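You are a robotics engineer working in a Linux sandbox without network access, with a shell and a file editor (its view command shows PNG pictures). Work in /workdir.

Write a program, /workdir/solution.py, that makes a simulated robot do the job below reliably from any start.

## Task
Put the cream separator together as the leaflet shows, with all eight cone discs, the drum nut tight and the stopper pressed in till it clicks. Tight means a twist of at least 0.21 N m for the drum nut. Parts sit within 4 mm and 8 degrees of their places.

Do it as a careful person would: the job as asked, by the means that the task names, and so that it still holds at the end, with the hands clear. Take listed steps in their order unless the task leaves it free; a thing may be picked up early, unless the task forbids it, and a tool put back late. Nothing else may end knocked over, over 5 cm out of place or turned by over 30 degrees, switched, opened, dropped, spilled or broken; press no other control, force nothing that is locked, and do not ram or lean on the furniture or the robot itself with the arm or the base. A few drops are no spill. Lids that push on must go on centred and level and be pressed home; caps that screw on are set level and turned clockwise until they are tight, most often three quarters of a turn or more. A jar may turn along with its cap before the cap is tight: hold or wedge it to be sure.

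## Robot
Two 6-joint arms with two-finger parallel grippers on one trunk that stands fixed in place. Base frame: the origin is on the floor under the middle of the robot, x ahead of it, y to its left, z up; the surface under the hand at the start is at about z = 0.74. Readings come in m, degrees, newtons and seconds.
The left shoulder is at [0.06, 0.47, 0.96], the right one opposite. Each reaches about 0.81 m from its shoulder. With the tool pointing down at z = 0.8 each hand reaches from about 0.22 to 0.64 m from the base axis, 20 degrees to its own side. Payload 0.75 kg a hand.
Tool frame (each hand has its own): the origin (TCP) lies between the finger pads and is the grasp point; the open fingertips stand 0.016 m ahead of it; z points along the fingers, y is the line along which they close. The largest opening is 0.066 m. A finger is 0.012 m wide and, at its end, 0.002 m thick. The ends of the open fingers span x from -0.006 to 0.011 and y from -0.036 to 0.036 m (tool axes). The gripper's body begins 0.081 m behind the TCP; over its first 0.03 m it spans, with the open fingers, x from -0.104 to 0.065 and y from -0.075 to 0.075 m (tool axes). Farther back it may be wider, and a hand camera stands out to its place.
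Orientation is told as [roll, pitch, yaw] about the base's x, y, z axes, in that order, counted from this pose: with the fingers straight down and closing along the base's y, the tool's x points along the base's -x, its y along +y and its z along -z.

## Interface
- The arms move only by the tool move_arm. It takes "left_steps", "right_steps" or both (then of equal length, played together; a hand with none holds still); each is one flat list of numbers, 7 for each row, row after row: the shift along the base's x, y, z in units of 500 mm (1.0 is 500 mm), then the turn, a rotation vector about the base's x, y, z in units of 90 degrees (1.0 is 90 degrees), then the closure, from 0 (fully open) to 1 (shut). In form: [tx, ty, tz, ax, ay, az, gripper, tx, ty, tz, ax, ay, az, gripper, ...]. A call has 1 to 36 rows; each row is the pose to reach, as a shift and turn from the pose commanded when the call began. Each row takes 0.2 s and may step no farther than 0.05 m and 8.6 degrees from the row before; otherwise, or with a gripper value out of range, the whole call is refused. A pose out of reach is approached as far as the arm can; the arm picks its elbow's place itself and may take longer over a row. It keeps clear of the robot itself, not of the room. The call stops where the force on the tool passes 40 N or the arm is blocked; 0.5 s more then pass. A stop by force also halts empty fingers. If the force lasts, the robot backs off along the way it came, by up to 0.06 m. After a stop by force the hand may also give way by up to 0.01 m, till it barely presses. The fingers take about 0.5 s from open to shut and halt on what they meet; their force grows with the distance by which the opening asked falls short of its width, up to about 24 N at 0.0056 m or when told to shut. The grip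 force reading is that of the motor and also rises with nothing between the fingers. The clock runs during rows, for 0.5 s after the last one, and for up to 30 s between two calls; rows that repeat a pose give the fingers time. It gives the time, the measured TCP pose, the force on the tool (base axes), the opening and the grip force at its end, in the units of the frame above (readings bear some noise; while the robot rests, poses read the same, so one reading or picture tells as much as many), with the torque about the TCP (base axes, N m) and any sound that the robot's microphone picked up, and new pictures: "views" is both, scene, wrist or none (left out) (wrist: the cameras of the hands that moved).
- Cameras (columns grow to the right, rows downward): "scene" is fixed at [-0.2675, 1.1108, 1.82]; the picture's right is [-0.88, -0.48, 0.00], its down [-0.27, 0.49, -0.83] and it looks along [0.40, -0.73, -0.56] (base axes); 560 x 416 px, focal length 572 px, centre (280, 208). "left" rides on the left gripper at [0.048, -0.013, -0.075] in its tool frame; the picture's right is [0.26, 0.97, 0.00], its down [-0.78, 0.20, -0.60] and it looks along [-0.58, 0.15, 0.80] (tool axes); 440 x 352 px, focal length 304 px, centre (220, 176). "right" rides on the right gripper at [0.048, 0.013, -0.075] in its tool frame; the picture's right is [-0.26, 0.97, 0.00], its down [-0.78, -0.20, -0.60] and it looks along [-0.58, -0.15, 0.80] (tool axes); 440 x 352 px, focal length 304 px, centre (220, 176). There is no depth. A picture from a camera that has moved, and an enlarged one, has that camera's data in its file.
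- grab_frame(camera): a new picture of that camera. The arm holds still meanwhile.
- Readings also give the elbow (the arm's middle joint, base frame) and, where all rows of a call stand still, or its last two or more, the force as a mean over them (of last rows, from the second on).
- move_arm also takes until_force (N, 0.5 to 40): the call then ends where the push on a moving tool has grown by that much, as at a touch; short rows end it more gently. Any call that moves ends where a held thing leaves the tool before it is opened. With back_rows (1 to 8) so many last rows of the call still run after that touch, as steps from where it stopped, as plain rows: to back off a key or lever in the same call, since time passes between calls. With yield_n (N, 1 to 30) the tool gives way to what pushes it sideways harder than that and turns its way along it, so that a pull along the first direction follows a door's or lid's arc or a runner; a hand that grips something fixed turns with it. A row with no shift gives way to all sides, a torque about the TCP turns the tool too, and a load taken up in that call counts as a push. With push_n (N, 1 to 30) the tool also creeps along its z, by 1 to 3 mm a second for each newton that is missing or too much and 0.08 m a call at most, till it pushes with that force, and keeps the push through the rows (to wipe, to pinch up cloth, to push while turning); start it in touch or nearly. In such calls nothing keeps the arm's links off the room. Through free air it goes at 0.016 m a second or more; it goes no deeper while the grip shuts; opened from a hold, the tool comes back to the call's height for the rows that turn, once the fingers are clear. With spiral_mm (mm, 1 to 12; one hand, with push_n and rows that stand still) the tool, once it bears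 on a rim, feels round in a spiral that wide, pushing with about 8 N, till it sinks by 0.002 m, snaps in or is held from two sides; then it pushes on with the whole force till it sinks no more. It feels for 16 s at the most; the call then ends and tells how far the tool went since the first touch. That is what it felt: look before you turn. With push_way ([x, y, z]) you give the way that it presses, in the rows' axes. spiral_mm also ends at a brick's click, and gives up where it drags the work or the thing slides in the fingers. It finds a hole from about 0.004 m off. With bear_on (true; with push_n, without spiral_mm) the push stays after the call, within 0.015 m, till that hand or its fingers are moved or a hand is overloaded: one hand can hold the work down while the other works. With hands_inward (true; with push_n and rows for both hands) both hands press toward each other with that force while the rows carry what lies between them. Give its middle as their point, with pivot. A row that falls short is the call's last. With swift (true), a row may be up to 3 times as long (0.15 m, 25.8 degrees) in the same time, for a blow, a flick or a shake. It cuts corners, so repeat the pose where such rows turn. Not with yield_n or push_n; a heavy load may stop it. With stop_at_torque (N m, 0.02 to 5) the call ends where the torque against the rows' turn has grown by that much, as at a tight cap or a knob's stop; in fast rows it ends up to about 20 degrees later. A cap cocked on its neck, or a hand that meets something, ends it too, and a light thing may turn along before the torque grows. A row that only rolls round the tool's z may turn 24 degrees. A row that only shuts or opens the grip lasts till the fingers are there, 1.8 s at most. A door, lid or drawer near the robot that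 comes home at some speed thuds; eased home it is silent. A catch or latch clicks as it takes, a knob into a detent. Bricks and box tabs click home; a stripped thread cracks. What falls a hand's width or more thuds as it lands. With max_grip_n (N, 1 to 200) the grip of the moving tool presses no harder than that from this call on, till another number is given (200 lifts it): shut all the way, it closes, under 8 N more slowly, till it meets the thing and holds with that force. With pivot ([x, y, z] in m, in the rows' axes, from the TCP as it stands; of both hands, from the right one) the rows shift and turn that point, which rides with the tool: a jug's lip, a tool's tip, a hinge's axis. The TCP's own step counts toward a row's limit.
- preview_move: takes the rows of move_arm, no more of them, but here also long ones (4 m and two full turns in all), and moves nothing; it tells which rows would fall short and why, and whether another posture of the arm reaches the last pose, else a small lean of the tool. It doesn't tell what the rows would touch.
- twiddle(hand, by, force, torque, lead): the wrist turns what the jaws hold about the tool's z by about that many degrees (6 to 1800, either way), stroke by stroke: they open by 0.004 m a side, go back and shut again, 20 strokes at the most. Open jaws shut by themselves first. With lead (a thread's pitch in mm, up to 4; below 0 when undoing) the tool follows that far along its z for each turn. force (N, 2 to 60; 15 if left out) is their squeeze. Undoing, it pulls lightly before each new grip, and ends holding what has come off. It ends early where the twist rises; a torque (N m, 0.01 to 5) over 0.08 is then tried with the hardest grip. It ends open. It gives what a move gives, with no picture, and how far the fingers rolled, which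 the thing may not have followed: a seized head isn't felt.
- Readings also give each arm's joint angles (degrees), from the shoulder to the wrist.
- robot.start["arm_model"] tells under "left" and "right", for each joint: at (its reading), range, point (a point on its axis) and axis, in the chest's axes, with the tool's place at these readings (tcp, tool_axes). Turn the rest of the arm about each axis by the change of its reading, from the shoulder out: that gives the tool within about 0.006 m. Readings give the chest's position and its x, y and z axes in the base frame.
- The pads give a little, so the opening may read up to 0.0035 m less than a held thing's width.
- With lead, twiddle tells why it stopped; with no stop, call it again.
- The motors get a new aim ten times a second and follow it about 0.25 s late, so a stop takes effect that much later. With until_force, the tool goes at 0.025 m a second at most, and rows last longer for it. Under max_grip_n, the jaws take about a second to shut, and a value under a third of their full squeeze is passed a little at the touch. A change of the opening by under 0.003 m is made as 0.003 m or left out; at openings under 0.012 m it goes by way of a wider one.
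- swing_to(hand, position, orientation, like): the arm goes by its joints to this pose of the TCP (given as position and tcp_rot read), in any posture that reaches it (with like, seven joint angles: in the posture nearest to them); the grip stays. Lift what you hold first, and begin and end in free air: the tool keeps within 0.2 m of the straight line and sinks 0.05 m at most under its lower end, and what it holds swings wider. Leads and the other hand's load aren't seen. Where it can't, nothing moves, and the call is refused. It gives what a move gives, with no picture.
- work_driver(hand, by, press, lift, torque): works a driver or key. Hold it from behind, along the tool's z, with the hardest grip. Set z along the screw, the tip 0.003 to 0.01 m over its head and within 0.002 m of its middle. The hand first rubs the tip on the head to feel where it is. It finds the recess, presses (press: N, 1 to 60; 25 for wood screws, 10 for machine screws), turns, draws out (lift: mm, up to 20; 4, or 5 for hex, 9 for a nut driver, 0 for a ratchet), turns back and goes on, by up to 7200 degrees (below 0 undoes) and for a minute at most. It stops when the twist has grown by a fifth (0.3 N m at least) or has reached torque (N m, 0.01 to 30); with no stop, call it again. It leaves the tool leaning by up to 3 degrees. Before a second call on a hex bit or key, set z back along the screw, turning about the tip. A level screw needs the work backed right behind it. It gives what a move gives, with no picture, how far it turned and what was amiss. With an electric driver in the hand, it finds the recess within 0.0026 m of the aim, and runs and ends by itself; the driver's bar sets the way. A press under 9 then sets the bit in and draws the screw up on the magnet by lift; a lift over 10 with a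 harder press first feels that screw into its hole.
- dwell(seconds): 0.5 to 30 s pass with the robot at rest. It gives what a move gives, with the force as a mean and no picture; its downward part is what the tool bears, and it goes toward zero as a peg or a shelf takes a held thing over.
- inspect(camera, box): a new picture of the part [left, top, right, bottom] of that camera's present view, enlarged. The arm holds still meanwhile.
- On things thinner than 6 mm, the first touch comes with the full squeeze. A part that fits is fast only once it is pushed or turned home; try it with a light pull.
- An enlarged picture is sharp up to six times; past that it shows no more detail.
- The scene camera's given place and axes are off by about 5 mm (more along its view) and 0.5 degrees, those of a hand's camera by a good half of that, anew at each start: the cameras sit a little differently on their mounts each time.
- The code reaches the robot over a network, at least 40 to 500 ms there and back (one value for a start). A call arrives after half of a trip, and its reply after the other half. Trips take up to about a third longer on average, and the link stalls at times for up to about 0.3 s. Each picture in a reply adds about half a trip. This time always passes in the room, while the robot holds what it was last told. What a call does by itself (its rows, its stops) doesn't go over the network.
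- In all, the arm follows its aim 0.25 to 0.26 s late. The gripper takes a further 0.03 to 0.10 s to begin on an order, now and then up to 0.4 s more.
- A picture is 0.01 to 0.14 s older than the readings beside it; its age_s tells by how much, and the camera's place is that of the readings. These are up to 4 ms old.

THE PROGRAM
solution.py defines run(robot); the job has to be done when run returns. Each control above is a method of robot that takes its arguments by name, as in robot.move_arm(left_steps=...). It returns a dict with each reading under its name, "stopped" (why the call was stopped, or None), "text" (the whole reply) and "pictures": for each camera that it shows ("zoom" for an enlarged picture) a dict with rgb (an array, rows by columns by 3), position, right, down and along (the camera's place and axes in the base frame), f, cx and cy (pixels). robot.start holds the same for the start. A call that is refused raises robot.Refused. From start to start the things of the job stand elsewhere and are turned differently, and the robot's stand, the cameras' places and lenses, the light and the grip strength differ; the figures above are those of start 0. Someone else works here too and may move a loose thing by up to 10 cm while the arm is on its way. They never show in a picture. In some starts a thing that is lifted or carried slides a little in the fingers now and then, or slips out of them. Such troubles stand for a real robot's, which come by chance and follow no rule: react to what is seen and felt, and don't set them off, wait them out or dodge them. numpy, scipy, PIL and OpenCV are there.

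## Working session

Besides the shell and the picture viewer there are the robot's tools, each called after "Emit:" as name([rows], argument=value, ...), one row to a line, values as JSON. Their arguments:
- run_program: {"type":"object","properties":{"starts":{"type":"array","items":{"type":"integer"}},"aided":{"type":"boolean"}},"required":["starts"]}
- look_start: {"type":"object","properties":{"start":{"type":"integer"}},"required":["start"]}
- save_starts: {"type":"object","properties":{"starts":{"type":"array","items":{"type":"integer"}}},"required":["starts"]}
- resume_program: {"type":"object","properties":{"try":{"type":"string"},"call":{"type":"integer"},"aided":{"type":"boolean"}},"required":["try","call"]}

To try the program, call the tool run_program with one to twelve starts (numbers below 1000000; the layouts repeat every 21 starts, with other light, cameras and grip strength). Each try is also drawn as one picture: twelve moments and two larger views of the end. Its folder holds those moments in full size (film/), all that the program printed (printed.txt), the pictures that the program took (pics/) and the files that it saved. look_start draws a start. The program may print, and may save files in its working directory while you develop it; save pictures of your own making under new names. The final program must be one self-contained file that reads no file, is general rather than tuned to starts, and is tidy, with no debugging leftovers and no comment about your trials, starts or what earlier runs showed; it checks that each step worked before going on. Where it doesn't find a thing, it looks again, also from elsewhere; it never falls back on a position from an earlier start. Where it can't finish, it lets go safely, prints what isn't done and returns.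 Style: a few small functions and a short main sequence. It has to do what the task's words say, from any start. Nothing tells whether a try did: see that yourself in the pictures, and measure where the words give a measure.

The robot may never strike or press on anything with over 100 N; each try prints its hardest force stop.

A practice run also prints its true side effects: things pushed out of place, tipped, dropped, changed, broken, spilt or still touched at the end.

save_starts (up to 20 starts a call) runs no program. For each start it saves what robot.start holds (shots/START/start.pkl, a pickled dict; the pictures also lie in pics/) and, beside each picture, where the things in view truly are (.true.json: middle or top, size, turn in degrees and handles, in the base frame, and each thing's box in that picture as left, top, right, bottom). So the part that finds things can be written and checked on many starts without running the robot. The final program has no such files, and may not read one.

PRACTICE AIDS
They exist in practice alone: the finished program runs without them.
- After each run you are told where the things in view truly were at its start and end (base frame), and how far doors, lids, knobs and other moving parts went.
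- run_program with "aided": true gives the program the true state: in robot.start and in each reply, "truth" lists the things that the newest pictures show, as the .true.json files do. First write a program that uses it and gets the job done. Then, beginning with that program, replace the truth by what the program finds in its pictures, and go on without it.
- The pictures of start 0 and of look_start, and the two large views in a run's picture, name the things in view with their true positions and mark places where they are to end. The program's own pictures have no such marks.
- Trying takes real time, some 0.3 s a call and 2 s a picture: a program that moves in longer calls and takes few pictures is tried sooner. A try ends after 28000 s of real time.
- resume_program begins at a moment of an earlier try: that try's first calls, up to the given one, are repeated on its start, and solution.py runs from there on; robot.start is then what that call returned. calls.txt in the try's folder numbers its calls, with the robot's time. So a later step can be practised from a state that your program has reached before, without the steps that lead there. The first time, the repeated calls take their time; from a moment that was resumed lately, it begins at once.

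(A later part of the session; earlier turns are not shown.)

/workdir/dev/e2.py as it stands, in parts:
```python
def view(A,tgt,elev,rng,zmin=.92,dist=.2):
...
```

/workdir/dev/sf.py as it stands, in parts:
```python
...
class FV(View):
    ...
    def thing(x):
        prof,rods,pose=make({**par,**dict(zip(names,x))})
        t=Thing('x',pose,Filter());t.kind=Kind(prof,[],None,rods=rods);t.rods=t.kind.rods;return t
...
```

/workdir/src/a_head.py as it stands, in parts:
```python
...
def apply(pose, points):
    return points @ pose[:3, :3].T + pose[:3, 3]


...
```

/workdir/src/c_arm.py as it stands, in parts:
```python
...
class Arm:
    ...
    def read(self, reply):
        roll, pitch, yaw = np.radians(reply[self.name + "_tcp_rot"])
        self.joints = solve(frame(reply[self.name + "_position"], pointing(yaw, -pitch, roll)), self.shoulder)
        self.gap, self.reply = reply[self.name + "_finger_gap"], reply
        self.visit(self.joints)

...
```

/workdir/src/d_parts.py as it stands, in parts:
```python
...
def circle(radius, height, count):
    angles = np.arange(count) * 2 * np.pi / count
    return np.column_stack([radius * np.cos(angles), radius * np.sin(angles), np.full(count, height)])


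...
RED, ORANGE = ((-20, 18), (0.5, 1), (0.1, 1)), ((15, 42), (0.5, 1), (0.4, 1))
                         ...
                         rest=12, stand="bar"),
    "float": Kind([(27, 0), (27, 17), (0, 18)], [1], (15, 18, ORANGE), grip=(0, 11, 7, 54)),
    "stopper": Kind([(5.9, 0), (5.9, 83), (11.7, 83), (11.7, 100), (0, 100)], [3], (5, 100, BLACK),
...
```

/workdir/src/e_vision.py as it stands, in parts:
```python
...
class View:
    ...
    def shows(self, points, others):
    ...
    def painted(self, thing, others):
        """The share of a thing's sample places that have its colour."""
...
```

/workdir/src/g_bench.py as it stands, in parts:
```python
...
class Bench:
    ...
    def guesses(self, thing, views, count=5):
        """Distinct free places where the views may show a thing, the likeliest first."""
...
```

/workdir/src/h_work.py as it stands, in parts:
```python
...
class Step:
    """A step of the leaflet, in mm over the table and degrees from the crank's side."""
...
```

```bash
cd /workdir && cat src/f_plan.py src/g_bench.py
```

```text
# ---------------------------------------------------------------- keeping clear

def brick(*spans):
    return solid(np.array(list(itertools.product(*spans))) * MM)


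HAND = [brick((-25, 25), (-75, 75), (-100, -76)), brick((20, 68), (-30, 30), (-100, -65)),
        brick((-106, -20), (-30, 30), (-145, -95)), brick((-32, 32), (-35, 35), (-235, -95))]
PLATFORM = np.array([[x, y, 0.84] for x in (0.177, 0.15, 0.12, 0.09) for y in np.arange(-0.9, 0.9, 0.015)])


def distances(bodies, points):
    return np.array([(planes[:, :3] @ points.T + planes[:, 3:]).max(axis=0).min(initial=0.1) for _, planes in bodies])


def room(arm, joints, gap, points, load=(), own=np.zeros((0, 3))):
    """How far the fingers and their load, and how far hand and forearm are from the points and the table."""
    _, places, tool = chain(joints + arm.belief.mean[arm.zero], arm.shoulder)
    points = apply(inverse(tool), np.vstack([points, own]))
    foreign = np.arange(len(points)) < len(points) - len(own)
    sizes = np.einsum("ij,ij->i", points, points)
    tips = distances(fingers(round(gap, 3)), points[foreign & (sizes < 0.11 ** 2)])
    tips = np.concatenate([tips, distances(load, points[sizes < 0.22 ** 2])])
    floor = [apply(tool, corners)[:, 2].min() - TABLE - 10 * MM for corners, _ in HAND]
    body = np.minimum(distances(HAND, points[(sizes < 0.27 ** 2) & (points[:, 2] < -0.03)]), floor)
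    wrist, elbow = apply(inverse(tool), places[[3, 2]])
    far = points[points[:, 2] < -0.08] - wrist
    along = np.clip(far @ (elbow - wrist) / 0.3 ** 2, 0, 1)
    forearm = np.linalg.norm(far - np.outer(along, elbow - wrist), axis=1).min(initial=0.2) - 0.05
    return tips, np.append(body, forearm)


def strain(joints):
    """A cost that grows towards the joints' limits."""
    slack = np.minimum(joints - LOWEST, HIGHEST - joints)
    return np.sum((3 * DEG / (slack + 2 * DEG)) ** 2) + 0.1 * joints[3] ** 2 + 0.02 / joints[4] ** 2 if slack.min() > 0 else np.inf


def crowding(tips, body):
    """A cost that grows as the hand nears things."""
    if tips[:2].min() < -1 * MM or tips[2:].min() < 2 * MM or body.min() < 3 * MM:
        return np.inf
    return np.sum((3 * MM / (tips + 3 * MM)) ** 2) + np.sum((12 * MM / body) ** 2)


def route(arm, goal, points, load=()):
    """Rows to the goal that keep clear: the lowest way over everything."""
    def space(joints):
        return min(part.min() for part in room(arm, joints, arm.gap, points, load))

    ends = [(arm.tool(joints)[:3, 3], space(joints) - 4 * MM) for joints in (arm.joints, goal)]

    def shortfall(joints):
        here = arm.tool(joints)[:3, 3]
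        needed = min(28 * MM, *(gap + 0.2 * np.linalg.norm(here - end) for end, gap in ends))
        return max(needed - space(joints), needed + TABLE - here[2], 0)

    best, least = None, np.inf
    for level in [0, *np.arange(min(end[2] for end, _ in ends) + 0.04, 1.3, 0.04)]:
        stops = [arm.joints] + [arm.raised(end, level) for end in (arm.joints, goal) if arm.tool(end)[2, 3] < level]
        rows = [row for start, end in zip(stops, stops[1:] + [goal]) for row in arm.sweep(start, end)]
        worst = max(shortfall(row) for row in rows) + np.any(np.array(stops[1:] + [goal]) > HIGHEST + 3 * DEG)
        if worst < least:
            best, least = rows, worst
        if least == 0:
            break
    return best


# ---------------------------------------------------------------- choosing a hold

TILTS = np.array([-40, -30, -20, -10, 0, 10, 20, 30, 38, 45, 50, 55]) * DEG
AZIMUTHS = np.arange(0, 360, 12) * DEG


def hand_on(kind, tilt, side, azimuth):
    """The tool's pose from the foot of a part that it holds; side tells which wall a pinch takes."""
    radius, height = kind.grip[:2]
    return (frame(rotation=turn(azimuth * Z)) @ frame((0, side * radius, height), pointing(0, tilt))
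            @ frame(-pinch(kind)))


def opening(kind):
    return min(kind.grip[3] + 16 * MM, FULL_GAP)


def hold_costs(arm, kind, foot, lift, gap, points, slant=0.0):
    """The cost of each hold (tilt, side, azimuth) on a part that has its foot there and is lifted off that place."""
    costs = np.full((len(TILTS), 2, len(AZIMUTHS)), np.inf)
    own = foot + kind.skin[np.hypot(*kind.skin[:, :2].T) < kind.radius + MM]
    points = points[np.linalg.norm(points - foot, axis=1) < 0.55]
    for (i, tilt), (j, side), (k, azimuth) in itertools.product(
            enumerate(TILTS + slant), enumerate((1, -1) if kind.grip[0] else (1,)), enumerate(AZIMUTHS)):
        pose = frame(foot) @ hand_on(kind, tilt, side, azimuth)
        if within_limits(solve(pose, arm.shoulder) + [0, 0, 8 * DEG, 0, 0, 0]):
            low, high = arm.joints_for(pose), arm.joints_for(nudged(pose, lift * Z))
            cost = max(strain(low), strain(high)) + 0.4 * tilt ** 2 + 0.02 * low[5] ** 2
            if cost < np.inf:
                costs[i, j, k] = cost + crowding(*room(arm, low, gap, points, own=own))
    return costs


def best_hold(taking, putting, yaw=None, new_yaw=None):
    """The least cost of taking and putting, with its tilt, side and both azimuths. A pipe turns with the hand."""
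    total = taking[..., :, None] + putting[..., None, :]
    if yaw is not None:
        at_pipe = np.abs(wrap(AZIMUTHS + np.array([[90], [-90]]) * DEG - yaw)) < 30 * DEG
        astray = np.abs(wrap(AZIMUTHS - AZIMUTHS[:, None] - new_yaw + yaw)) > AZIMUTHS[1] * 0.51
        total = np.where(at_pipe[..., None] | astray, np.inf, total)
    i, j, take, put = np.unravel_index(total.argmin(), total.shape)
    return total.min(), TILTS[i], (1, -1)[j], AZIMUTHS[take], AZIMUTHS[put]


# ---------------------------------------------------------------- the bench

SURVEY = {"right": [(70, 0.24, -15), (44, 0.24, -15), (18, 0.24, -15), (-8, 0.24, -15), (-34, 0.24, -15),
                    (-28, 0.5, 0), (-6, 0.5, 0), (16, 0.5, 0), (38, 0.5, 0), (60, 0.5, 0),
                    (45, 0.57, 30, 150), (20, 0.57, 30, 150), (-5, 0.57, 30, 150)],
          "left": [(-15, 0.24, -15), (-42, 0.24, -15), (-70, 0.24, -15), (-70, 0.5, 0), (-50, 0.5, 0), (-30, 0.5, 0),
                   (-10, 0.5, 0), (-25, 0.55, 30, -150), (-50, 0.55, 30, -150)]}
PARKED = {"right": (-30, 0.25, 0), "left": (20, 0.25, 0)}
LOOSE = ["bowl", "skim milk spout", "cream spout", "float chamber", "drum base", "drum hood", "sealing ring",
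         "disc carrier", "necked disc", *["cone disc"] * 8, "float", "stopper", "drum nut"]


def posture(arm, waist, radius, tilt, roll=0):
    """Joint readings with the tool well over the table, at a radius from the shoulder."""
    position = arm.shoulder + radius * heading(waist * DEG) + 0.07 * Z
    return solve(frame(position, pointing(waist * DEG, tilt * DEG)), arm.shoulder) + [0, 0, 0, 0, 0, roll * DEG]


class Bench:
    """The two arms and what they know of the table."""

    def __init__(self, robot):
        self.belief = Filter()
        self.right, self.left = self.arms = [Arm(robot, name, self.belief) for name in ("right", "left")]
        self.things, self.stack = [], []

    def named(self, name):
        return [thing for thing in self.things if thing.name == name and thing not in self.stack]

    def points(self, without=None):
        skins = [thing.skin() for thing in self.things if thing is not without and not thing.holder]
        return np.vstack([PLATFORM, *skins])

    def go(self, arm, goal):
        """Takes an arm to these joint readings, with the other one out of its way."""
        other = self.left if arm is self.right else self.right
        parked = posture(other, *PARKED[other.name])
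        for mover, joints in ((other, parked), (arm, goal)):
            if mover is arm or np.abs(mover.joints - joints).max() > 15 * DEG:
                load = [solid(apply(thing.local(), thing.kind.skin[::3])) for thing in self.things
                        if thing.holder is mover]
                if not any(mover.play(route(mover, joints, self.points(), load)) for _ in range(3)):
                    raise Trouble(f"the {mover.name} arm does not reach")

    def picture(self, arm):
        arm.stay(views="wrist")
        return View(arm, arm.reply["pictures"][arm.name])

    def measure(self, view, thing, least=0.4):
        """Fits a thing in a view and learns from the fit if it is a good one."""
        fit = Fit(view, thing, self.things)
        if fit.good(least):
            fit.accept()
        return fit

    def look(self, arm, thing, shift, spin):
        """Takes a picture, brings all in it up to date, and fits a thing that may have moved (mm and degrees)."""
        view = self.picture(arm)
        for other in self.things:
            if other is not thing and other.kind.rims and not other.holder and view.faces(other):
                self.measure(view, other, 0.5)
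        thing.doubt(np.multiply(shift, 0.3), np.multiply(spin, 0.3))
        seek(view, thing, self.things, shift, spin)
        return self.measure(view, thing)

    def calibrate(self, arm, views):
        """Finds how the camera sits on the hand from where it shows the fingers."""
        still = np.median([view.rgb for view in views], axis=0).astype(np.uint8)
        view = View(arm, dict(arm.reply["pictures"][arm.name], rgb=still))
        view.fingers = []
        for side in (1, -1, 1, -1):
            finger = Thing("finger", np.eye(4), self.belief)
            finger.holder, finger.rods = arm, finger_rods(arm.gap, side)
            self.measure(view, finger)

    def tour(self, arm):
        views = []
        for stop in SURVEY[arm.name]:
            self.go(arm, posture(arm, *stop))
            views.append(self.picture(arm))
        return views

    def survey(self):
        views = []
        for arm in self.arms:
            views += self.tour(arm)
            self.calibrate(arm, [view for view in views if view.arm is arm])
        for name in ["housing"] + LOOSE:
            thing = Thing(name, np.eye(4), self.belief)
            if not self.find(thing, views):
                raise Trouble(f"the {name} was not found")
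        self.stack = self.named("housing")

    def viewpoints(self, arm, point, distance):
        """Clear postures that show a point from about so far, each unlike the ones before it."""
        points, options = self.points(), []
        for tilt, azimuth, factor in itertools.product(TILTS[2:], AZIMUTHS[::2], (0.8, 1, 1.3, 1.7)):
            rotation = pointing(azimuth, tilt)
            sight = rotation @ unit(np.array([-0.4, -0.08 * arm.side, 0.9]))
            pose = frame(point - factor * distance * sight - rotation @ arm.lens[:3, 3], rotation)
            joints = solve(pose, arm.shoulder) - arm.belief.mean[arm.zero]
            cost = abs(factor - 1) + 3 * (sight[2] + 0.85) ** 2 + 0.3 * np.abs(joints - arm.joints).sum()
            options.append((cost + strain(joints), sight, joints))
        sights = []
        for cost, sight, joints in sorted(options, key=lambda option: option[0]):
            if cost < np.inf and all(sight @ other < np.cos(22 * DEG) for other in sights):
                if min(part.min() for part in room(arm, joints, FULL_GAP, points)) > 22 * MM:
                    sights.append(sight)
                    yield joints

    def views_of(self, point, count):
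        arm, views = min(self.arms, key=lambda one: np.linalg.norm(point - one.shoulder)), []
        for joints in itertools.islice(self.viewpoints(arm, point, 0.3), count):
            arm.grip(FULL_GAP)
            self.go(arm, joints)
            views.append(self.picture(arm))
        return views

    def search(self, thing):
        """Looks for a thing that is not where it was: round about first, then all over the table."""
        views = self.views_of(np.append(thing.place()[:2], TABLE), 3)
        for arm in (None, *self.arms):
            views += self.tour(arm) if arm else []
            if self.find(thing, views):
                return
        raise Trouble(f"the {thing.name} was not found")

    def guesses(self, thing, views, count=5):
        """Distinct free places where the views may show a thing, the likeliest first."""
        found, chosen = [], []
        taken = [(other.place()[:2], other.kind.radius) for other in self.things if other.kind.paint]
        for view in views:
            for score, place in peaks(view, thing.kind, TABLE + thing.kind.rest):
                if all(np.hypot(*(place[:2] - at)) > radius + thing.kind.radius - 10 * MM for at, radius in taken):
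                    thing.base = frame(place)
                    found.append((score * (0.3 + view.painted(thing, ())), place, view))
        for _, place, view in sorted(found, key=lambda guess: -guess[0]):
            if len(chosen) < count and all(np.linalg.norm(place - other) > 15 * MM for other, _ in chosen):
                chosen.append((place, view))
        return chosen

    def likeness(self, thing, place, view, views):
        """How well all views bear out that a thing stands at the place where one of them seems to show it."""
        thing.suppose(frame(place), (4, 4, 0.5))
        if thing.stand:
            thing.stand.suppose(frame([*place[:2], TABLE]), (1.5, 1.5, 0.5))
        fits = [Fit(other, thing, [*self.things, thing.stand]) for other in views if other.faces(thing)]
        support = sum(fit.support * fit.size for fit in fits) / (sum(fit.size for fit in fits) + 30)
        return support * (0.5 + 0.5 * view.painted(thing, self.things))

    def find(self, thing, views):
        """Searches the views for a thing on the table and, if it is there, adds it to what is known."""
        self.things = [other for other in self.things if other not in (thing, thing.stand)]
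        thing.suppose(np.eye(4), (0, 0, 0))
        thing.rods, thing.stand = [], thing.kind.stand and Thing(thing.kind.stand, np.eye(4), self.belief)
        rated = [(self.likeness(thing, *guess, views), *guess) for guess in self.guesses(thing, views)]
        likeness, place, first = max(rated, key=lambda guess: guess[0], default=(0, None, None))
        if likeness < 0.3:
            return False
        self.likeness(thing, place, first, ())
        self.things += [part for part in (thing, thing.stand) if part]
        thing.suppose(frame(place), (20, 20, 0.5))
        views = [view for view in views if view.faces(thing) and view is not first]
        self.measure(first, thing)
        self.measure_all(views, thing)
        if thing.stand:
            thing.stand.suppose(frame([*thing.place()[:2], TABLE]), (1.5, 1.5, 0.5))
        for part in (thing, thing.stand):
            if part and part.kind.rods:
                self.orient(part, [first, *views])
        return True

    def measure_all(self, views, thing):
        """Learns from several views of a thing, the clearest first."""
        clarity = {view: Fit(view, thing, self.things).clarity() for view in views}
        while clarity:
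            fit = Fit(max(clarity, key=clarity.get), thing, self.things)
            clarity[fit.view] = fit.clarity()
            if clarity[fit.view] == max(clarity.values()) and clarity.pop(fit.view) > 0.15 and fit.good():
                fit.accept()

    def orient(self, thing, views):
        """Finds how a thing with straight edges or a pipe is turned."""
        def merit(yaw):
            thing.base, total = frame(place, turn(yaw * Z)), 0
            for view in views:
                points, steps = view.outline(thing, (), functools.partial(rod_edges, thing.kind.rods))
                if len(points):
                    pixels, normals, lengths = view.normals(points, steps, view.camera())
                    total += lengths @ (view.agreement(pixels[:, None] + NEARBY, normals).max(axis=1) - 0.3)
            return total

        place, thing.rods = thing.place(), thing.kind.rods
        thing.suppose(frame(place), (0, 0, 0))
        thing.suppose(frame(place, turn(max(np.arange(0, 360, 3) * DEG, key=merit) * Z)), (1, 1, 0.3), (0.2, 0.2, 3))
        self.measure_all(views, thing)
```

```bash
cd /workdir && cat src/h_work.py; cat dev/mk.sh dev/wrap.py dev/r1.py dev/lg.sh
```

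```text
# ---------------------------------------------------------------- handling

@dataclass
class Place:
    """Where a part is to go: onto the axis of another. Heights are those of the part's foot over the table."""
    anchor: Thing
    seat: float
    top: float              # of what it has to clear on the way there
    entry: float = 0        # where the close fit begins
    release: float = None   # where it is let go, if the fingers cannot follow it to its seat
    yaw: float = None       # of its pipe
    twist: float = 0        # by how much the hand has to turn it there
    slant: float = 0        # by how much it is tipped to go in with one edge first

    def at(self, level):
        pose = self.anchor.pose()
        return pose[:3, 3] + pose[:3, 2] * (TABLE + level - pose[2, 3])


@dataclass
class Hold:
    """How an arm takes a part to a place."""
    cost: float
    tilt: float
    side: int
    taking: float
    putting: float
    arm: Arm
    place: Place


HOVER, STAGE = 22 * MM, 12 * MM
PECKS = [0 * X] * 2 + [radius * MM * heading(2.4 * i) for i, radius in enumerate(np.linspace(1, 3, 12))]


def headroom(kind):
    """How far over its grip the hand has its fingertips well clear of a part."""
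    return kind.height - kind.grip[1] + kind.grip[2] + HOVER


def costs_at(bench, thing, place):
    """For each arm, the costs of the holds on a thing at a place."""
    low, points = place.release or place.seat, bench.points(without=thing)
    lift = max(place.top + HOVER - low, headroom(thing.kind))
    gap = opening(thing.kind) if place.anchor is thing else min(thing.kind.grip[3] + 8 * MM, FULL_GAP)
    costs = {arm: hold_costs(arm, thing.kind, place.at(low), lift, gap, points, place.slant) for arm in bench.arms}
    return {arm: np.max([np.roll(cost, shift, axis=2) for shift in range(round(place.twist / AZIMUTHS[1]) + 1)], axis=0)
            for arm, cost in costs.items()}


def either_arm(taking, putting, yaw, place):
    holds = [Hold(*best_hold(taking[arm], putting[arm], yaw, place.yaw), arm, place) for arm in taking]
    return min(holds, key=lambda hold: hold.cost)


def resting_places(bench, thing, count=4):
    """Free places to put a thing down, within the best reach of the arms."""
    def awkward(point):
        reach = [np.hypot(*(point - arm.shoulder)[:2]) for arm in bench.arms]
        return max(reach) if thing.place()[1] > bench.stack[0].place()[1] else abs(reach[0] - 0.42)

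    if thing.kind.stand:
        taken = [other.stand for other in bench.things if other is not thing]
        stands = [stand for stand in bench.named(thing.kind.stand) if stand not in taken]
        return [Place(stand, thing.kind.rest, stand.kind.height, thing.kind.rest + 4.5 * MM)
                for stand in sorted(stands, key=lambda stand: awkward(stand.place()))[:count]]
    points, spots = bench.points(without=thing)[::3, :2], []
    width = np.hypot(*thing.kind.skin[:, :2].T).max()
    grid = [np.array([x, y, TABLE]) for x in np.arange(0.28, 0.57, 0.02) for y in np.arange(-0.75, 0.35, 0.02)]
    free = [(np.linalg.norm(points - spot[:2], axis=1).min() - width, spot) for spot in grid]
    for _, spot in sorted(((awkward(spot) - 2 * min(gap, 0.09), spot) for gap, spot in free if gap > 0.05),
                          key=lambda option: option[0]):
        if len(spots) < count and all(np.linalg.norm(spot - other) > 0.05 for other in spots):
            spots.append(spot)
    return [Place(Thing("spot", frame(spot), bench.belief), 0, 0) for spot in spots]


def plan(bench, thing, place):
    """The best hold for taking a thing to its place or, if there is no good one, to a place on the way there."""
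    yaw = None if place.yaw is None else thing.yaw()
    taking, putting = costs_at(bench, thing, Place(thing, thing.level(), 0)), costs_at(bench, thing, place)
    best = either_arm(taking, putting, yaw, place)
    for stop in resting_places(bench, thing) if best.cost > 5 else ():
        resting = costs_at(bench, thing, stop)
        for stop.yaw in [None] if yaw is None else AZIMUTHS:
            hold = either_arm(taking, resting, yaw, dataclasses.replace(stop))
            hold.cost += 3 + either_arm(resting, putting, stop.yaw, place).cost
            best = min(best, hold, key=lambda one: one.cost)
    if best.cost == np.inf:
        raise Trouble(f"there is no way to take hold of the {thing.name}")
    return best


def take(bench, thing, hold):
    """Grips a thing, lifts it and measures how it sits in the hand."""
    def grasp(height=0.0):
        return frame(thing.place() + height * Z) @ hand_on(kind, hold.tilt, hold.side, hold.taking)

    def check():
        if not bench.look(arm, thing, (4, 4, 0.5), (0.3, 0.3, 3)).good():
            raise Trouble(f"the {thing.name} is not where it was")

    arm, kind = hold.arm, thing.kind
    arm.grip(FULL_GAP)
    bench.go(arm, arm.joints_for(grasp(headroom(kind))))
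    check()
    arm.closure = 1 - opening(kind) / FULL_GAP
    for height in (headroom(kind) - HOVER + 5 * MM, 0):
        arm.straight(grasp(height), step=8 * MM)
        arm.settle(grasp(height), (PAD, 0, TIP), 1 * MM, 2 * MM)
    check()
    arm.settle(grasp(), (PAD, 0, TIP), 1 * MM, 0.8 * MM)
    arm.grip(0)
    if abs(arm.gap - kind.grip[3] + 1.5 * MM) > 3 * MM:
        raise Trouble(f"the fingers missed the {thing.name}")
    centred = grasp() @ nudged(np.eye(4), (inverse(grasp()) @ arm.tool())[:3, 3] * [1, 0, 1])
    thing.suppose(inverse(frame(centred[:3, 3], arm.tool()[:3, :3])) @ thing.pose(), (0.7, 0.5, 0.7), (1, 1, 1), arm)
    clear = thing.stand.kind.height - kind.rest if thing.stand else 0
    thing.stand = None
    arm.rise(arm.tool()[2, 3] + clear + HOVER)
    measure_held(bench, thing)


def measure_held(bench, thing):
    if not bench.look(thing.holder, thing, (1.5, 0.6, 2.5), (2.5, 4, 6 if thing.kind.grip[0] else 2)).good():
        raise Trouble(f"the {thing.name} does not sit well in the hand")


def tool_for(thing, hold, level, offset=0 * X):
    """The tool's pose that has the held thing upright over its place, with the foot at this level."""
    local = thing.local()
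    rotation = hand_on(thing.kind, hold.tilt, hold.side, hold.putting)[:3, :3]
    rotation = turn(np.cross(rotation @ local[:3, 2], Z)) @ rotation
    if hold.place.yaw is not None:
        rotation = turn((hold.place.yaw - bearing(rotation @ local[:3, 0])) * Z) @ rotation
    rotation = turn(hold.place.slant * heading(hold.putting - np.pi / 2)) @ rotation
    return frame(hold.place.at(level) + offset - rotation @ local[:3, 3], rotation)


def twist(thing, hold, angle, level, **options):
    """Turns the held thing clockwise about its axis, aiming its foot at a level."""
    path = []
    for _ in range(round(abs(angle) / (4 * DEG))):
        hold.putting -= np.sign(angle) * 4 * DEG
        path.append(hold.arm.joints_for(tool_for(thing, hold, level)))
    hold.arm.play(path, touching=True, **options)


def descend(thing, hold, goal, offset=0 * X, press=0.0):
    """Lets a held thing down to a level in short stages, or till it catches."""
    arm = hold.arm
    while thing.level() > goal + 2 * MM:
        arm.settle(tool_for(thing, hold, thing.level(), offset), thing.local()[:3, 3], upward=3 * MM, tries=2)
        level = thing.level()
        aim = max(level - STAGE, goal - press)
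        arm.straight(tool_for(thing, hold, aim, offset), step=4 * MM)
        if level - thing.level() < 0.3 * (level - aim):
            return


def lower(bench, thing, hold):
    """Lets a held thing down into its place. Where it catches, it is lifted a little and tried again just beside."""
    arm, place = hold.arm, hold.place
    goal = place.release or place.seat
    arm.straight(tool_for(thing, hold, place.top + 4 * MM), step=6 * MM)
    descend(thing, hold, place.entry + 3 * MM)
    for offset in PECKS:
        measure_held(bench, thing)
        arm.settle(tool_for(thing, hold, thing.level(), offset), thing.local()[:3, 3], 0.5 * MM, 2.5 * MM, tries=6)
        descend(thing, hold, goal, offset, (1 if place.release else 4) * MM)
        if thing.name == "drum base":
            find_key(thing, hold)
        arm.ease()
        measure_held(bench, thing)
        if thing.level() + thing.kind.radius * thing.lean() < goal + 4.5 * MM:
            return
        arm.straight(tool_for(thing, hold, thing.level() + 5 * MM, offset), step=4 * MM)
    raise Trouble(f"the {thing.name} does not go into its place")


def nest(bench, thing, hold):
    """Dips the ring's low edge into the drum base and draws it up against the wall, which centres it."""
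    arm, place, uphill = hold.arm, hold.place, heading(hold.putting)
    arm.straight(tool_for(thing, hold, place.top + 10 * MM), step=6 * MM)
    descend(thing, hold, place.entry + 3 * MM)
    measure_held(bench, thing)
    for shift, level in ((3, thing.level()), (3, place.release), (-4.5, place.release)):
        arm.straight(tool_for(thing, hold, level, shift * MM * uphill), step=3 * MM)
        arm.settle(tool_for(thing, hold, level, shift * MM * uphill), pinch(thing.kind), 0.7 * MM, 1 * MM, tries=3)
    measure_held(bench, thing)


def find_key(thing, hold):
    """Turns the drum base on the square spindle till it drops."""
    start, seat = hold.putting, hold.place.seat
    while thing.level() > seat + 4 * MM and start - hold.putting < hold.place.twist:
        twist(thing, hold, 16 * DEG, seat)
    if thing.level() > seat + 4 * MM:
        twist(thing, hold, hold.putting - start, hold.place.top + 4 * MM)
    elif hold.putting != start:
        twist(thing, hold, -8 * DEG, seat - 5 * MM)


def tighten(bench, thing, hold):
    """Screws the nut down stroke by stroke till the twist rises."""
    arm, place, start = hold.arm, hold.place, hold.putting
    for _ in range(30):
        level = max(thing.level() - 3 * MM, place.seat - 2 * MM)
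        twist(thing, hold, place.twist, level, stop_at_torque=0.3)
        if arm.reply["stopped"]:
            return
        level = thing.level()
        arm.straight(tool_for(thing, hold, level + 0.5 * MM), touching=True)
        arm.grip(arm.gap + 11 * MM)
        twist(thing, hold, hold.putting - start, level)
        arm.settle(tool_for(thing, hold, level), thing.local()[:3, 3], upward=0.8 * MM)
        arm.grip(0)
        bench.look(arm, thing, (1, 0.5, 2), (1, 1, 1))


def press(thing, hold):
    """Pushes the stopper down, harder each time, till it clicks."""
    arm = hold.arm
    for force in (10, 16, 22, 30):
        arm.stay(8, push_n=force, push_way=[0, 0, -1])
        log('pressed', force, thing.level(), arm.reply['text'])
        if "click" in arm.reply["text"]:
            return


def let_go(bench, thing, hold):
    arm, place = hold.arm, hold.place
    yaw = thing.yaw()
    arm.grip(min(arm.gap + 10 * MM, FULL_GAP))
    thing.suppose(frame(place.at(place.seat), turn(yaw * Z)), (0.5, 0.5, 0.5), (0.3, 0.3, 2))
    thing.stand = place.anchor if place.anchor.name == thing.kind.stand else None
    arm.rise(TABLE + max(place.top, place.seat + thing.kind.height) + 35 * MM)
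    arm.closure = 0


def inspect(bench, arm, thing):
    for joints in itertools.islice(bench.viewpoints(arm, thing.place() + 0.7 * thing.kind.height * Z, 0.2), 3):
        bench.go(arm, joints)
        if bench.look(arm, thing, (2.5, 2.5, 4), (6, 6, 3)).good():
            return True
    return False


def put(bench, thing, hold):
    bench.go(hold.arm, hold.arm.joints_for(tool_for(thing, hold, hold.place.top + HOVER)))
    measure_held(bench, thing)
    (nest if hold.place.slant else lower)(bench, thing, hold)
    if thing.name == "drum nut":
        tighten(bench, thing, hold)
    if thing.name == "stopper":
        press(thing, hold)
    let_go(bench, thing, hold)
    inspect(bench, hold.arm, thing)


# ---------------------------------------------------------------- the job

@dataclass
class Step:
    """A step of the leaflet, in mm over the table and degrees from the crank's side."""
    name: str
    onto: str
    entry: float
    seat: float
    release: float = None
    yaw: float = None
    twist: float = 0
    slant: float = 0


STEPS = [Step("drum base", "housing", 122, 110.3, twist=108), Step("sealing ring", "drum base", 143, 118, 133.5, slant=20),
         Step("disc carrier", "drum base", 192, 118),
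         *[Step("cone disc", "drum base", 163, 122 + 4 * i, max(138, 128 + 4 * i)) for i in range(8)],
         Step("necked disc", "drum base", 163, 154), Step("drum hood", "drum base", 135, 122),
         Step("drum nut", "drum base", 206, 197, 201, twist=72), Step("skim milk spout", "housing", 125, 114, yaw=125),
         Step("cream spout", "skim milk spout", 194, 186, yaw=-125), Step("float chamber", "cream spout", 219, 211.5),
         Step("float", "float chamber", 230, 224, 227), Step("bowl", "float chamber", 253, 245.3),
         Step("stopper", "bowl", 276, 255, 268)]


def place_of(bench, step):
    anchor = next(part for part in bench.stack if part.name == step.onto)
    top = max(part.level() + part.kind.height for part in bench.stack)
    yaw = None if step.yaw is None else bench.stack[0].yaw() + step.yaw * DEG
    return Place(anchor, step.seat * MM, top, step.entry * MM, step.release and step.release * MM, yaw, step.twist * DEG,
                 step.slant * DEG)


def assemble(bench, step):
    place = place_of(bench, step)
    thing = min(bench.named(step.name), key=lambda part: np.linalg.norm(part.place() - bench.right.shoulder))
    for _ in range(6):
        hold = plan(bench, thing, place)
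        try:
            take(bench, thing, hold)
            put(bench, thing, hold)
            if hold.place is place:
                bench.stack.append(thing)
                return
        except Trouble as trouble:
            log('TROUBLE', trouble)
            if hold.arm.closure == 1 and hold.arm.gap > 1 * MM and thing.holder:
                raise
            thing.suppose(thing.pose(), (0, 0, 0))
            hold.arm.grip(FULL_GAP)
            hold.arm.rise(hold.arm.tool()[2, 3] + 0.06)
            bench.search(thing)
#!/bin/bash
# mk.sh runfile LAST [try tag]
cd /workdir
{ cat src/*.py; echo; echo "DRAW=${DRAW:-True};LAST=$2"; if [ -n "$3" ]; then echo "RESUME='$(ls -d /workdir/runs/$3*)/ck_$4.pkl'"; else echo "RESUME=None"; fi; cat dev/wrap.py dev/$1.py; } > solution.py
python3 -m py_compile solution.py
[ -n "$3" ] && grep -h "CHECKPOINT $4 " runs/$3*/log.txt; ls -d runs/$3* | tail -1

# ---- development wrapper
import pickle,time,os,sys,io
np.set_printoptions(precision=1,suppress=True,linewidth=200)
_L=open('log.txt','w');_N=[0];_T0=time.time();_VIEWS=[];_B=[None];_SEEN=set()
def log(*a): print(f'[{_N[0]}]',*a,file=_L,flush=True)
TN={'necked top disc':'necked disc','milk float':'float','milk tank':'bowl','tank stopper':'stopper'}
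class _Robot:
    def __init__(s,r): s.r=r;s.start=r.start;s.Refused=r.Refused
    def __getattr__(s,n):
        f=getattr(s.r,n)
        def g(**k):
            _N[0]+=1
            try: rep=f(**k)
            except Exception as e:
                log('REFUSED',n,e);raise
            if rep.get('stopped'): log('STOPPED',rep['stopped'])
            for key in rep:
                if 'sound' in key or 'heard' in key: log('SOUND',rep[key])
            t=' | '.join(l for l in rep['text'].split('\n') if l and not l.startswith(('left_','right_','chest','time_s','truth','picture','right joints','left joints')))
            if t not in _SEEN or any(w in t for w in('click','thud','crack','short')): _SEEN.add(t);log('TEXT',t[:400])
            return rep
        return g
class _P(pickle.Pickler):
    def persistent_id(s,o):
        if isinstance(o,_Robot): return ('robot',)
        if isinstance(o,Kind): return ('kind',[n for n,k in KINDS.items() if k is o][0])
        if isinstance(o,type) and o.__name__ in('Bench','Arm','Thing','Filter','Hold','Step','Place','View','Fit'): return ('cls',o.__name__)
    def reducer_override(s,o):
        if type(o).__name__ in('Bench','Arm','Thing','Filter','Hold','Step','Place','View','Fit'):
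            d=dict(o.__dict__)
            if 'reply' in d: d['reply']={k:v for k,v in d['reply'].items() if k!='pictures'}
            return object.__new__,(type(o),),d
        return NotImplemented
def _load(f,robot):
    class U(pickle.Unpickler):
        def persistent_load(s,p): return robot if p[0]=='robot' else KINDS[p[1]] if p[0]=='kind' else globals()[p[1]]
    return U(open(f,'rb')).load()
def checkpoint(bench,tag,extra=None):
    pickle.dump(_SAG,open('sag.pkl','wb'))
    _P(open(f'ck_{tag}.pkl','wb')).dump((bench,_N[0],extra));log('CHECKPOINT',tag,f'{time.time()-_T0:.0f}s')
def _draw(view,things,scale=2):
    im=cv2.resize(view.rgb[...,::-1],None,fx=scale,fy=scale,interpolation=cv2.INTER_CUBIC).copy()
    for t in things:
        if not t.kind.rims or not view.faces(t): continue
        P,_=view.outline(t,things)
        for u in view.project(P,view.camera())[::2]: cv2.circle(im,tuple(int(x) for x in np.round(((u+.5)*scale-.5)*16)),28 if t.holder else 18,(255,255,0) if t.holder else (0,255,0),-1,cv2.LINE_AA,4)
    return im
def _wrap(cls,name):
    def deco(w):
        f=getattr(cls,name) if cls else globals()[name]
        g=lambda *a,**k: w(f,*a,**k)
        if cls: setattr(cls,name,g)
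        else: globals()[name]=g
    return deco
def _tilt(R): return np.array([R[0,2],R[1,2]])/DEG
def _rel(bench,t):
    p=t.pose();return f'{t.name} rel {((p[:3,3]-[*bench.stack[0].place()[:2],TABLE])/MM).round(1)} lean {_tilt(p).round(1)}' if bench.stack else ''
@_wrap(Bench,'measure')
def _(f,b,view,thing,*a,**k):
    fit=f(b,view,thing,*a,**k);_VIEWS.append((thing,fit));return fit
_CUR=[None]
@_wrap(Bench,'picture')
def _(f,b,arm):
    v=f(b,arm)
    if DRAW and _CUR[0]: _P(open(f'v_{_N[0]:04d}.pkl','wb')).dump((b,arm,arm.reply['pictures'][arm.name],*_CUR[0]))
    return v
@_wrap(Bench,'look')
def _(f,b,arm,thing,*a,**k):
    _VIEWS.clear();_CUR[0]=(thing,a);p0=thing.local();t0=time.time();fit=f(b,arm,thing,*a,**k);_CUR[0]=None
    fit.change=np.concatenate([thing.local()[:3,3]-p0[:3,3],turn_between(p0,thing.local())])
    log('  look',arm.name,f'sup {fit.support:.2f} size {fit.size:.0f} sur {fit.surprise:.0f} ch',(fit.change*[1e3,1e3,1e3,57,57,57]).round(1),_rel(b,thing),'|',' '.join(f'{t.name.split()[-1][:4]}:{x.support:.2f}/{x.size:.0f}/{x.surprise:.0f}' for t,x in _VIEWS[:-1] if x.size>0 and (t in b.stack or not x.good(.5))))
    tr=fit.view.arm.reply.get('truth')
    if tr:
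        h=[t for t in tr if t['name']=='housing'];c=[t for t in tr if TN.get(t['name'],t['name'])==thing.name]
        if c:
            t=min(c,key=lambda t:np.linalg.norm(t['centre']-thing.place()-thing.kind.height/2*Z));log('     truth',t['centre'],t['foot_top_z'],'yaw',t['yaw'],'tilt',t['tilt'],'est',(thing.place()+thing.pose()[:3,2]*thing.kind.height/2).round(4).tolist())
    if DRAW: cv2.imwrite(f'look_{_N[0]:04d}.jpg',_draw(fit.view,b.things),[1,88])
    return fit
@_wrap(Arm,'settle')
def _(f,arm,pose,point=(0,0,0),*a,**k):
    e=lambda: (apply(arm.tool(),np.array(point))-apply(pose,np.array(point)))/MM
    e0=e();n=_N[0];r=f(arm,pose,point,*a,**k);log('  settle',e0,'->',e(),'rot',turn_between(pose,arm.tool())/DEG,'calls',_N[0]-n,'F',arm.reply[arm.name+'_ft_force']);return r
@_wrap(Arm,'straight')
def _(f,arm,pose,*a,**k):
    r=f(arm,pose,*a,**k);log('  straight to z',round((pose[2,3]-TABLE)/MM,1),'err',(arm.tool()[:3,3]-pose[:3,3])/MM,'F',arm.reply[arm.name+'_ft_force'],'gap',round(arm.gap/MM,1),_held(arm));return r
@_wrap(Arm,'grip')
def _(f,arm,gap,*a,**k):
    p=arm.tool()[:3,3];r=f(arm,gap,*a,**k);log('  grip',round(gap/MM,1),'->',round(arm.gap/MM,1),arm.reply[arm.name+'_finger_force'],'moved',(arm.tool()[:3,3]-p)/MM);return r
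@_wrap(Bench,'go')
def _(f,b,arm,goal,*a,**k):
    t=time.time();r=f(b,arm,goal,*a,**k);log('  go',arm.name,(goal/DEG).round(),'err',(arm.tool()[:3,3]-arm.tool(goal)[:3,3])/MM,f'{time.time()-t:.1f}s');return r
@_wrap(None,'plan')
def _(f,*a,**k):
    t=time.time();h=f(*a,**k);log(' plan',a[1].name,a[1].place().round(3).tolist(),h.arm.name,f'cost {h.cost:.1f} tilt {h.tilt/DEG:.0f} side {h.side} az {h.taking/DEG:.0f} {h.putting/DEG:.0f} to {h.place.anchor.name} {h.place.anchor.place().round(2)} {time.time()-t:.1f}s');return h
def _held(arm):
    return ' '.join(f'foot {t.level()/MM:.1f}' for t in (_B[0].things if _B[0] else []) if t.holder is arm)
@_wrap(None,'twist')
def _(f,thing,hold,*a,**k):
    r=f(thing,hold,*a,**k);arm=hold.arm;log('  twist az',round(hold.putting/DEG),'got',round(bearing(-arm.tool()[:3,0])/DEG),_held(arm),'F',arm.reply[arm.name+'_ft_force'],'M',arm.reply[arm.name+'_moment']);return r
_SAG=[]
@_wrap(Arm,'play')
def _(f,arm,path,*a,**k):
    j0=arm.joints;r=f(arm,path,*a,**k);_SAG.append((arm.name,arm.aim,arm.joints,path[-1]-path[max(-4,-len(path))],path[-1]-j0));return r
def devstart(robot):
    robot=_Robot(robot)
    if RESUME:
        bench,_N[0],extra=_load(RESUME,robot)
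        for a in bench.arms:
            if 'lead' in a.__dict__: a.slack=np.zeros(6);a.aim=a.command(a.joints,a.__dict__.pop('lead'))
    else: bench,extra=Bench(robot),None
    _B[0]=bench
    return bench,extra
@_wrap(Bench,'tour')
def _(f,b,arm):
    vs=f(b,arm);_TOUR.extend((arm.name,v.joints,v.pic) for v in vs);pickle.dump((arm.robot.start,_TOUR),open('tour.pkl','wb'));return vs
_TOUR=[]
@_wrap(View,'__init__')
def _(f,v,arm,picture): f(v,arm,picture);v.pic=picture
def run(robot):
    bench,first=devstart(robot)
    if first is None:
        bench.survey();first=0
        for t in bench.things: log(t.name,t.place().round(4).tolist(),round(bearing(t.pose()[:3,0])/DEG))
    for i in range(first,LAST):
        checkpoint(bench,i,i);log('STEP',i,STEPS[i].name)
        assemble(bench,STEPS[i])
    checkpoint(bench,LAST,LAST)
#!/bin/bash
# lg.sh try [from-step] : compact log
f=$(ls -d /workdir/runs/$1*)/log.txt
sed -n "/STEP ${2:-[0-9]*} /,\$p" $f | grep -v "settle\|  go \|grip 66" | sed -e 's/ F \[[^]]*\]//' -e 's/  */ /g' -e 's/\[ /[/g' -e 's/ \]/]/g' | cut -c1-${3:-175}
```

```bash
cd /workdir && cat dev/sv.py dev/dry.py dev/ld.py dev/maps.py; ls runs | tail -60 | tr '\n' ' '; ls start0 start0/pics; df -h . | tail -1
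```

```text
exec(open('/workdir/dev/ld.py').read())
import json
class FR:
    def __init__(s,start): s.start=start
def replay(tr,verbose=True):
    d=glob.glob(f'/workdir/runs/{tr}*')[0];start,tour=pickle.load(open(d+'/tour.pkl','rb'))
    b=Bench(FR(start))
    def tour_(arm):
        vs=[]
        for n,j,pic in tour:
            if n==arm.name:
                arm.joints=j;arm.visit(j);arm.reply={'pictures':{n:pic}};vs.append(View(arm,pic))
        b.allviews=getattr(b,'allviews',[])+vs
        return vs
    b.tour=tour_
    L=[];f0=Bench.likeness;f1=Bench.find
    def lk(s,thing,place,view,views):
        r=f0(s,thing,place,view,views);L.append((r,place));return r
    out=[]
    def fd(s,thing,views):
        L.clear();r=f1(s,thing,views);l=sorted(L,key=lambda x:-x[0]);out.append((thing.name,l[:5]));return r
    b.likeness=lambda *a:lk(b,*a);b.find=lambda *a:fd(b,*a)
    def nosearch(t): raise Trouble('not found '+t.name)
    b.search=nosearch
    try: b.survey()
    except Trouble as e: print(tr,e)
    return b,out,int(d.split('start')[-1])
if __name__=='__main__':
  for tr in sys.argv[1:]:
    t0=time.time();b,out,s=replay(tr)
    truth=[t for c in('scene','left','right') for t in json.load(open(f'/workdir/shots/{s%21}/pics/000_{c}.true.json'))['things']]
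    err={}
    for t in truth:
        n=TN.get(t['name'],t['name']);c=b.named(n)
        if c and 'spout' not in n: err[n]=max(err.get(n,0),min(np.hypot(*(x.place()[:2]-t['centre'][:2])) for x in c))
        if c and 'spout' in n: err[n+' yaw']=abs(wrap(c[0].yaw()-t['yaw']*DEG))/DEG/1000
    w=max(err,key=err.get)
    print(tr,' '.join(f"{n.split()[-1][:4]} {l[0][0]:.2f}"+(f"/{l[1][0]:.2f}" if len(l)>1 and n!='cone disc' else '') for n,l in out if l).replace('0.','.').replace('disc .','.'),f'| {w} {err[w]*1000:.1f} {time.time()-t0:.0f}s',flush=True)
import sys,time
exec(open('/workdir/dev/ld.py').read())
for tr in sys.argv[2:]:
    b=ld(tr,'ck_0')[0];print('==',tr,'housing',b.stack[0].place().round(3).tolist())
    for i,step in enumerate(STEPS):
        place=place_of(b,step)
        thing=min(b.named(step.name),key=lambda part:np.linalg.norm(part.place()-b.right.shoulder))
        for k in range(4):
            if i<int(sys.argv[1]): pl=place
            else:
                try: h=plan(b,thing,place)
                except Trouble as e: print(i,e,thing.place().round(2).tolist());pl=place
                else:
                    pl=h.place;print(i,step.name,thing.place()[:2].round(2).tolist(),h.arm.name,f'cost {h.cost:.1f} tilt {h.tilt/DEG:.0f} side {h.side} az {h.taking/DEG:.0f} {h.putting/DEG:.0f}','' if pl is place else f'via {pl.anchor.place()[:2].round(2).tolist()}')
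            thing.suppose(frame(pl.at(pl.seat),turn((pl.yaw or 0)*Z)),(0,0,0));thing.stand=pl.anchor if pl.anchor.name==thing.kind.stand else None
            if pl is place: break
        b.stack.append(thing)
import glob,os,sys
os.chdir('/tmp')
src=''.join(open(f).read() for f in sorted(glob.glob('/workdir/src/*.py')))+'\nDRAW=False;LAST=0;RESUME=None\n'+open('/workdir/dev/wrap.py').read().replace("_L=open('log.txt','w')","_L=sys.stdout")
exec(src,globals())
def ld(run,name): return _load(glob.glob(f'/workdir/runs/{run}*/{name}.pkl')[0],None)
exec(open('/workdir/dev/ld.py').read())
import json
for d in sorted(glob.glob('/workdir/runs/02[389]*/ck_0.pkl')):
    s=int(d.split('start')[1].split('/')[0]);b=_load(d,None)[0]
    tr=[t for c in('scene','left','right') for t in json.load(open(f'/workdir/shots/{s%21}/pics/000_{c}.true.json'))['things']]
    err={}
    for t in tr:
        n=TN.get(t['name'],t['name']);c=b.named(n)
        if c and 'spout' not in n: err[n+str(t['centre'])]=min(np.hypot(*(x.place()[:2]-t['centre'][:2])) for x in c)
    w=max(err,key=err.get)
    print(s,s%21,' '.join(f"{n[-5:]} {t.place()[0]:.2f},{t.place()[1]:.2f}" for n in('housing','drum nut','float','stopper','bowl') for t in b.things if t.name==n),f'| worst {w.split("[")[0]} {err[w]*1000:.1f}')
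002_start1 003_start1 004_start1 005_start1 006_start1 007_start0 007_start10 007_start13 007_start2 008_start1 009_start0 010_start0 011_start0 012_start0 013_start0 014_start0 015_start0 016_start0 017_start0 018_start0 019_start0 020_start0 021_start0 022_start0 023_start3 023_start4 024_start0 025_start0 025_start5 025_start6 025_start7 025_start8 025_start9 026_start0 026_start5 026_start7 026_start9 027_start5 027_start7 028_start22 028_start23 028_start26 028_start27 028_start28 028_start29 028_start30 028_start31 028_start32 029_start33 029_start34 029_start35 029_start36 029_start37 029_start38 029_start39 029_start40 start0:
pics

start0/pics:
000_left.json
000_left.png
000_right.json
000_right.png
000_scene.json
000_scene.png
/dev/vda        252G  2.7G   79G   4% /
```

View /workdir/start0/pics/000_scene.png

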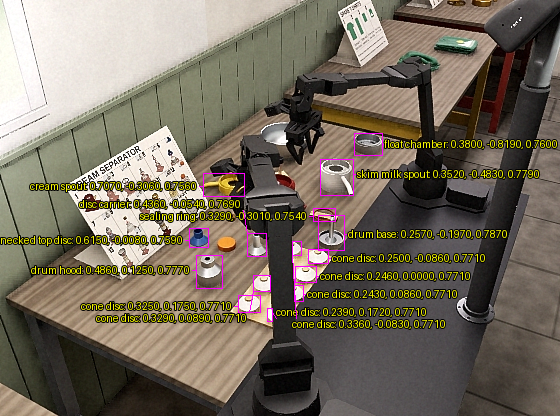

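```bash
cd /workdir && python3 - <<'E'
import re
p='src/d_parts.py';s=open(p).read()
s=s.replace("(15, 18, ORANGE), grip=(0, 11, 7, 54))","(15, 18, ORANGE), grip=(0, 13, 5, 54))");open(p,'w').write(s)
p='src/h_work.py';s=open(p).read()
s=s.replace('Step("float", "float chamber", 230, 224, 227)','Step("float", "float chamber", 236, 224, 232)');open(p,'w').write(s)
p='src/g_bench.py';s=open(p).read()
s=s.replace("""                    found.append((score * (0.3 + view.painted(thing, ())), place, view))""","""                    if view.shows(apply(thing.base, circle(*thing.kind.profile[thing.kind.rims[0]], 12)), self.things).any():
                        found.append((score * (0.3 + view.painted(thing, ())), place, view))""")
s=s.replace("def guesses(self, thing, views, count=5)","def guesses(self, thing, views, count=8)");open(p,'w').write(s)
E
cat > dev/r6.py <<'E'
PECKS=PECKS[:3]
E
cat dev/r1.py >> dev/r6.py
DRAW=True dev/mk.sh r6 20 024 14
(python3 dev/sv.py 028_start22 028_start30 028_start23 028_start26 028_start27 028_start28 028_start29 028_start31 028_start32 029_start33 029_start34 029_start35 029_start36 029_start37 029_start38 029_start39 029_start40 > /tmp/sv.txt 2>&1 &)
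```

```text
[928] CHECKPOINT 14 1130s
runs/024_start0
```

Emit:
resume_program(try="024_start0", call=928, aided=true)

```text
start 0: the program crashed; ended at 1792 s after 6 calls; force stops 0; side effects: none; picture: runs/030_start0/film.png
truly, at the start (base frame, m): drum base middle [0.257, -0.197, 0.787], turned -101.0 degrees; sealing ring middle [0.329, -0.301, 0.754], turned -83.0 degrees; disc carrier middle [0.436, -0.054, 0.769], turned -20.0 degrees; cone disc middle [0.239, 0.172, 0.771], turned -88.0 degrees; cone disc middle [0.243, 0.086, 0.771], turned -88.0 degrees; cone disc middle [0.246, 0.0, 0.771], turned -88.0 degrees; cone disc middle [0.25, -0.086, 0.771], turned -88.0 degrees; cone disc middle [0.325, 0.175, 0.771], turned -88.0 degrees; cone disc middle [0.329, 0.089, 0.771], turned -88.0 degrees; cone disc middle [0.332, 0.003, 0.771], turned -88.0 degrees; cone disc middle [0.336, -0.083, 0.771], turned -88.0 degrees; necked top disc middle [0.615, -0.008, 0.759], turned -7.0 degrees; drum hood middle [0.486, 0.125, 0.777], turned -179.0 degrees; skim milk spout middle [0.352, -0.483, 0.779], turned 139.0 degrees; cream spout middle [0.707, -0.306, 0.756], turned 31.0 degrees; float chamber middle [0.38, -0.819, 0.76], turned -28.0 degrees
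truly, at the end (base frame, m): drum base middle [0.473, -0.25, 0.897], turned -94.0 degrees; drum hood middle [0.473, -0.251, 0.899], turned -39.0 degrees; skim milk spout middle [0.352, -0.483, 0.779], turned 139.0 degrees; cream spout middle [0.707, -0.306, 0.756], turned 31.0 degrees; float chamber middle [0.38, -0.819, 0.76], turned -28.0 degrees; milk tank middle [0.645, -0.622, 0.785], turned 45.0 degrees; drum nut middle [0.591, -0.153, 0.746], turned 82.0 degrees; seal rest middle [0.329, -0.3, 0.746], turned 7.0 degrees; cream separator crank middle [0.57, -0.25, 0.775], turned to 0.0 degrees (shut 0.0, open 360.0)
truly, parts that move: cream separator crank turns from 0 (shut) to 360 (open) degrees: 0 at the start, 0 to 0 on the way, 0 at the end
Traceback (most recent call last):
  File "solution.py", line 1542, in run
    assemble(bench,STEPS[i])
    ~~~~~~~~^^^^^^^^^^^^^^^^
  File "solution.py", line 1399, in assemble
    take(bench, thing, hold)
    ~~~~^^^^^^^^^^^^^^^^^^^^
  File "solution.py", line 1209, in take
    arm.settle(grasp(height), (PAD, 0, TIP), 1 * MM, 2 * MM)
    ~~~~~~~~~~^^^^^^^^^^^^^^^^^^^^^^^^^^^^^^^^^^^^^^^^^^^^^^
  File "solution.py", line 1466, in <lambda>
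    g=lambda *a,**k: w(f,*a,**k)
                     ~^^^^^^^^^^
  File "solution.py", line 1497, in _
    e0=e();n=_N[0];r=f(arm,pose,point,*a,**k);log('  settle',e0,'->',e(),'rot',turn_between(pose,arm.tool())/DEG,'calls',_N[0]-n,'F',arm.reply[arm.name+'_ft_force']);return r
                     ~^^^^^^^^^^^^^^^^^^^^^^^
  File "solution.py", line 306, in settle
    self.play([self.joints + best])
    ~~~~~~~~~^^^^^^^^^^^^^^^^^^^^^^
  File "solution.py", line 1466, in <lambda>
    g=lambda *a,**k: w(f,*a,**k)
                     ~^^^^^^^^^^
  File "solution.py", line 1518, in _
    j0=arm.joints;r=f(arm,path,*a,**k);_SAG.append((arm.name,arm.aim,arm.joints,path[-1]-path[max(-4,-len(path))],path[-1]-j0));return r
                    ~^^^^^^^^^^^^^^^^^
  File "solution.py", line 255, in play
    if not self.send(aims, **options):
           ~~~~~~~~~^^^^^^^^^^^^^^^^^
  File "solution.py", line 228, in send
    self.read(self.robot.move_arm(**{self.name + "_steps": np.ravel(rows).tolist()}, **options))
              ~~~~~~~~~~~~~~~~~~~^^^^^^^^^^^^^^^^^^^^^^^^^^^^^^^^^^^^^^^^^^^^^^^^^^^^^^^^^^^^^^
  File "solution.py", line 1428, in g
    try: rep=f(**k)
             ~^^^^^
Refused: row 1 steps farther than a row can; nothing moved
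```

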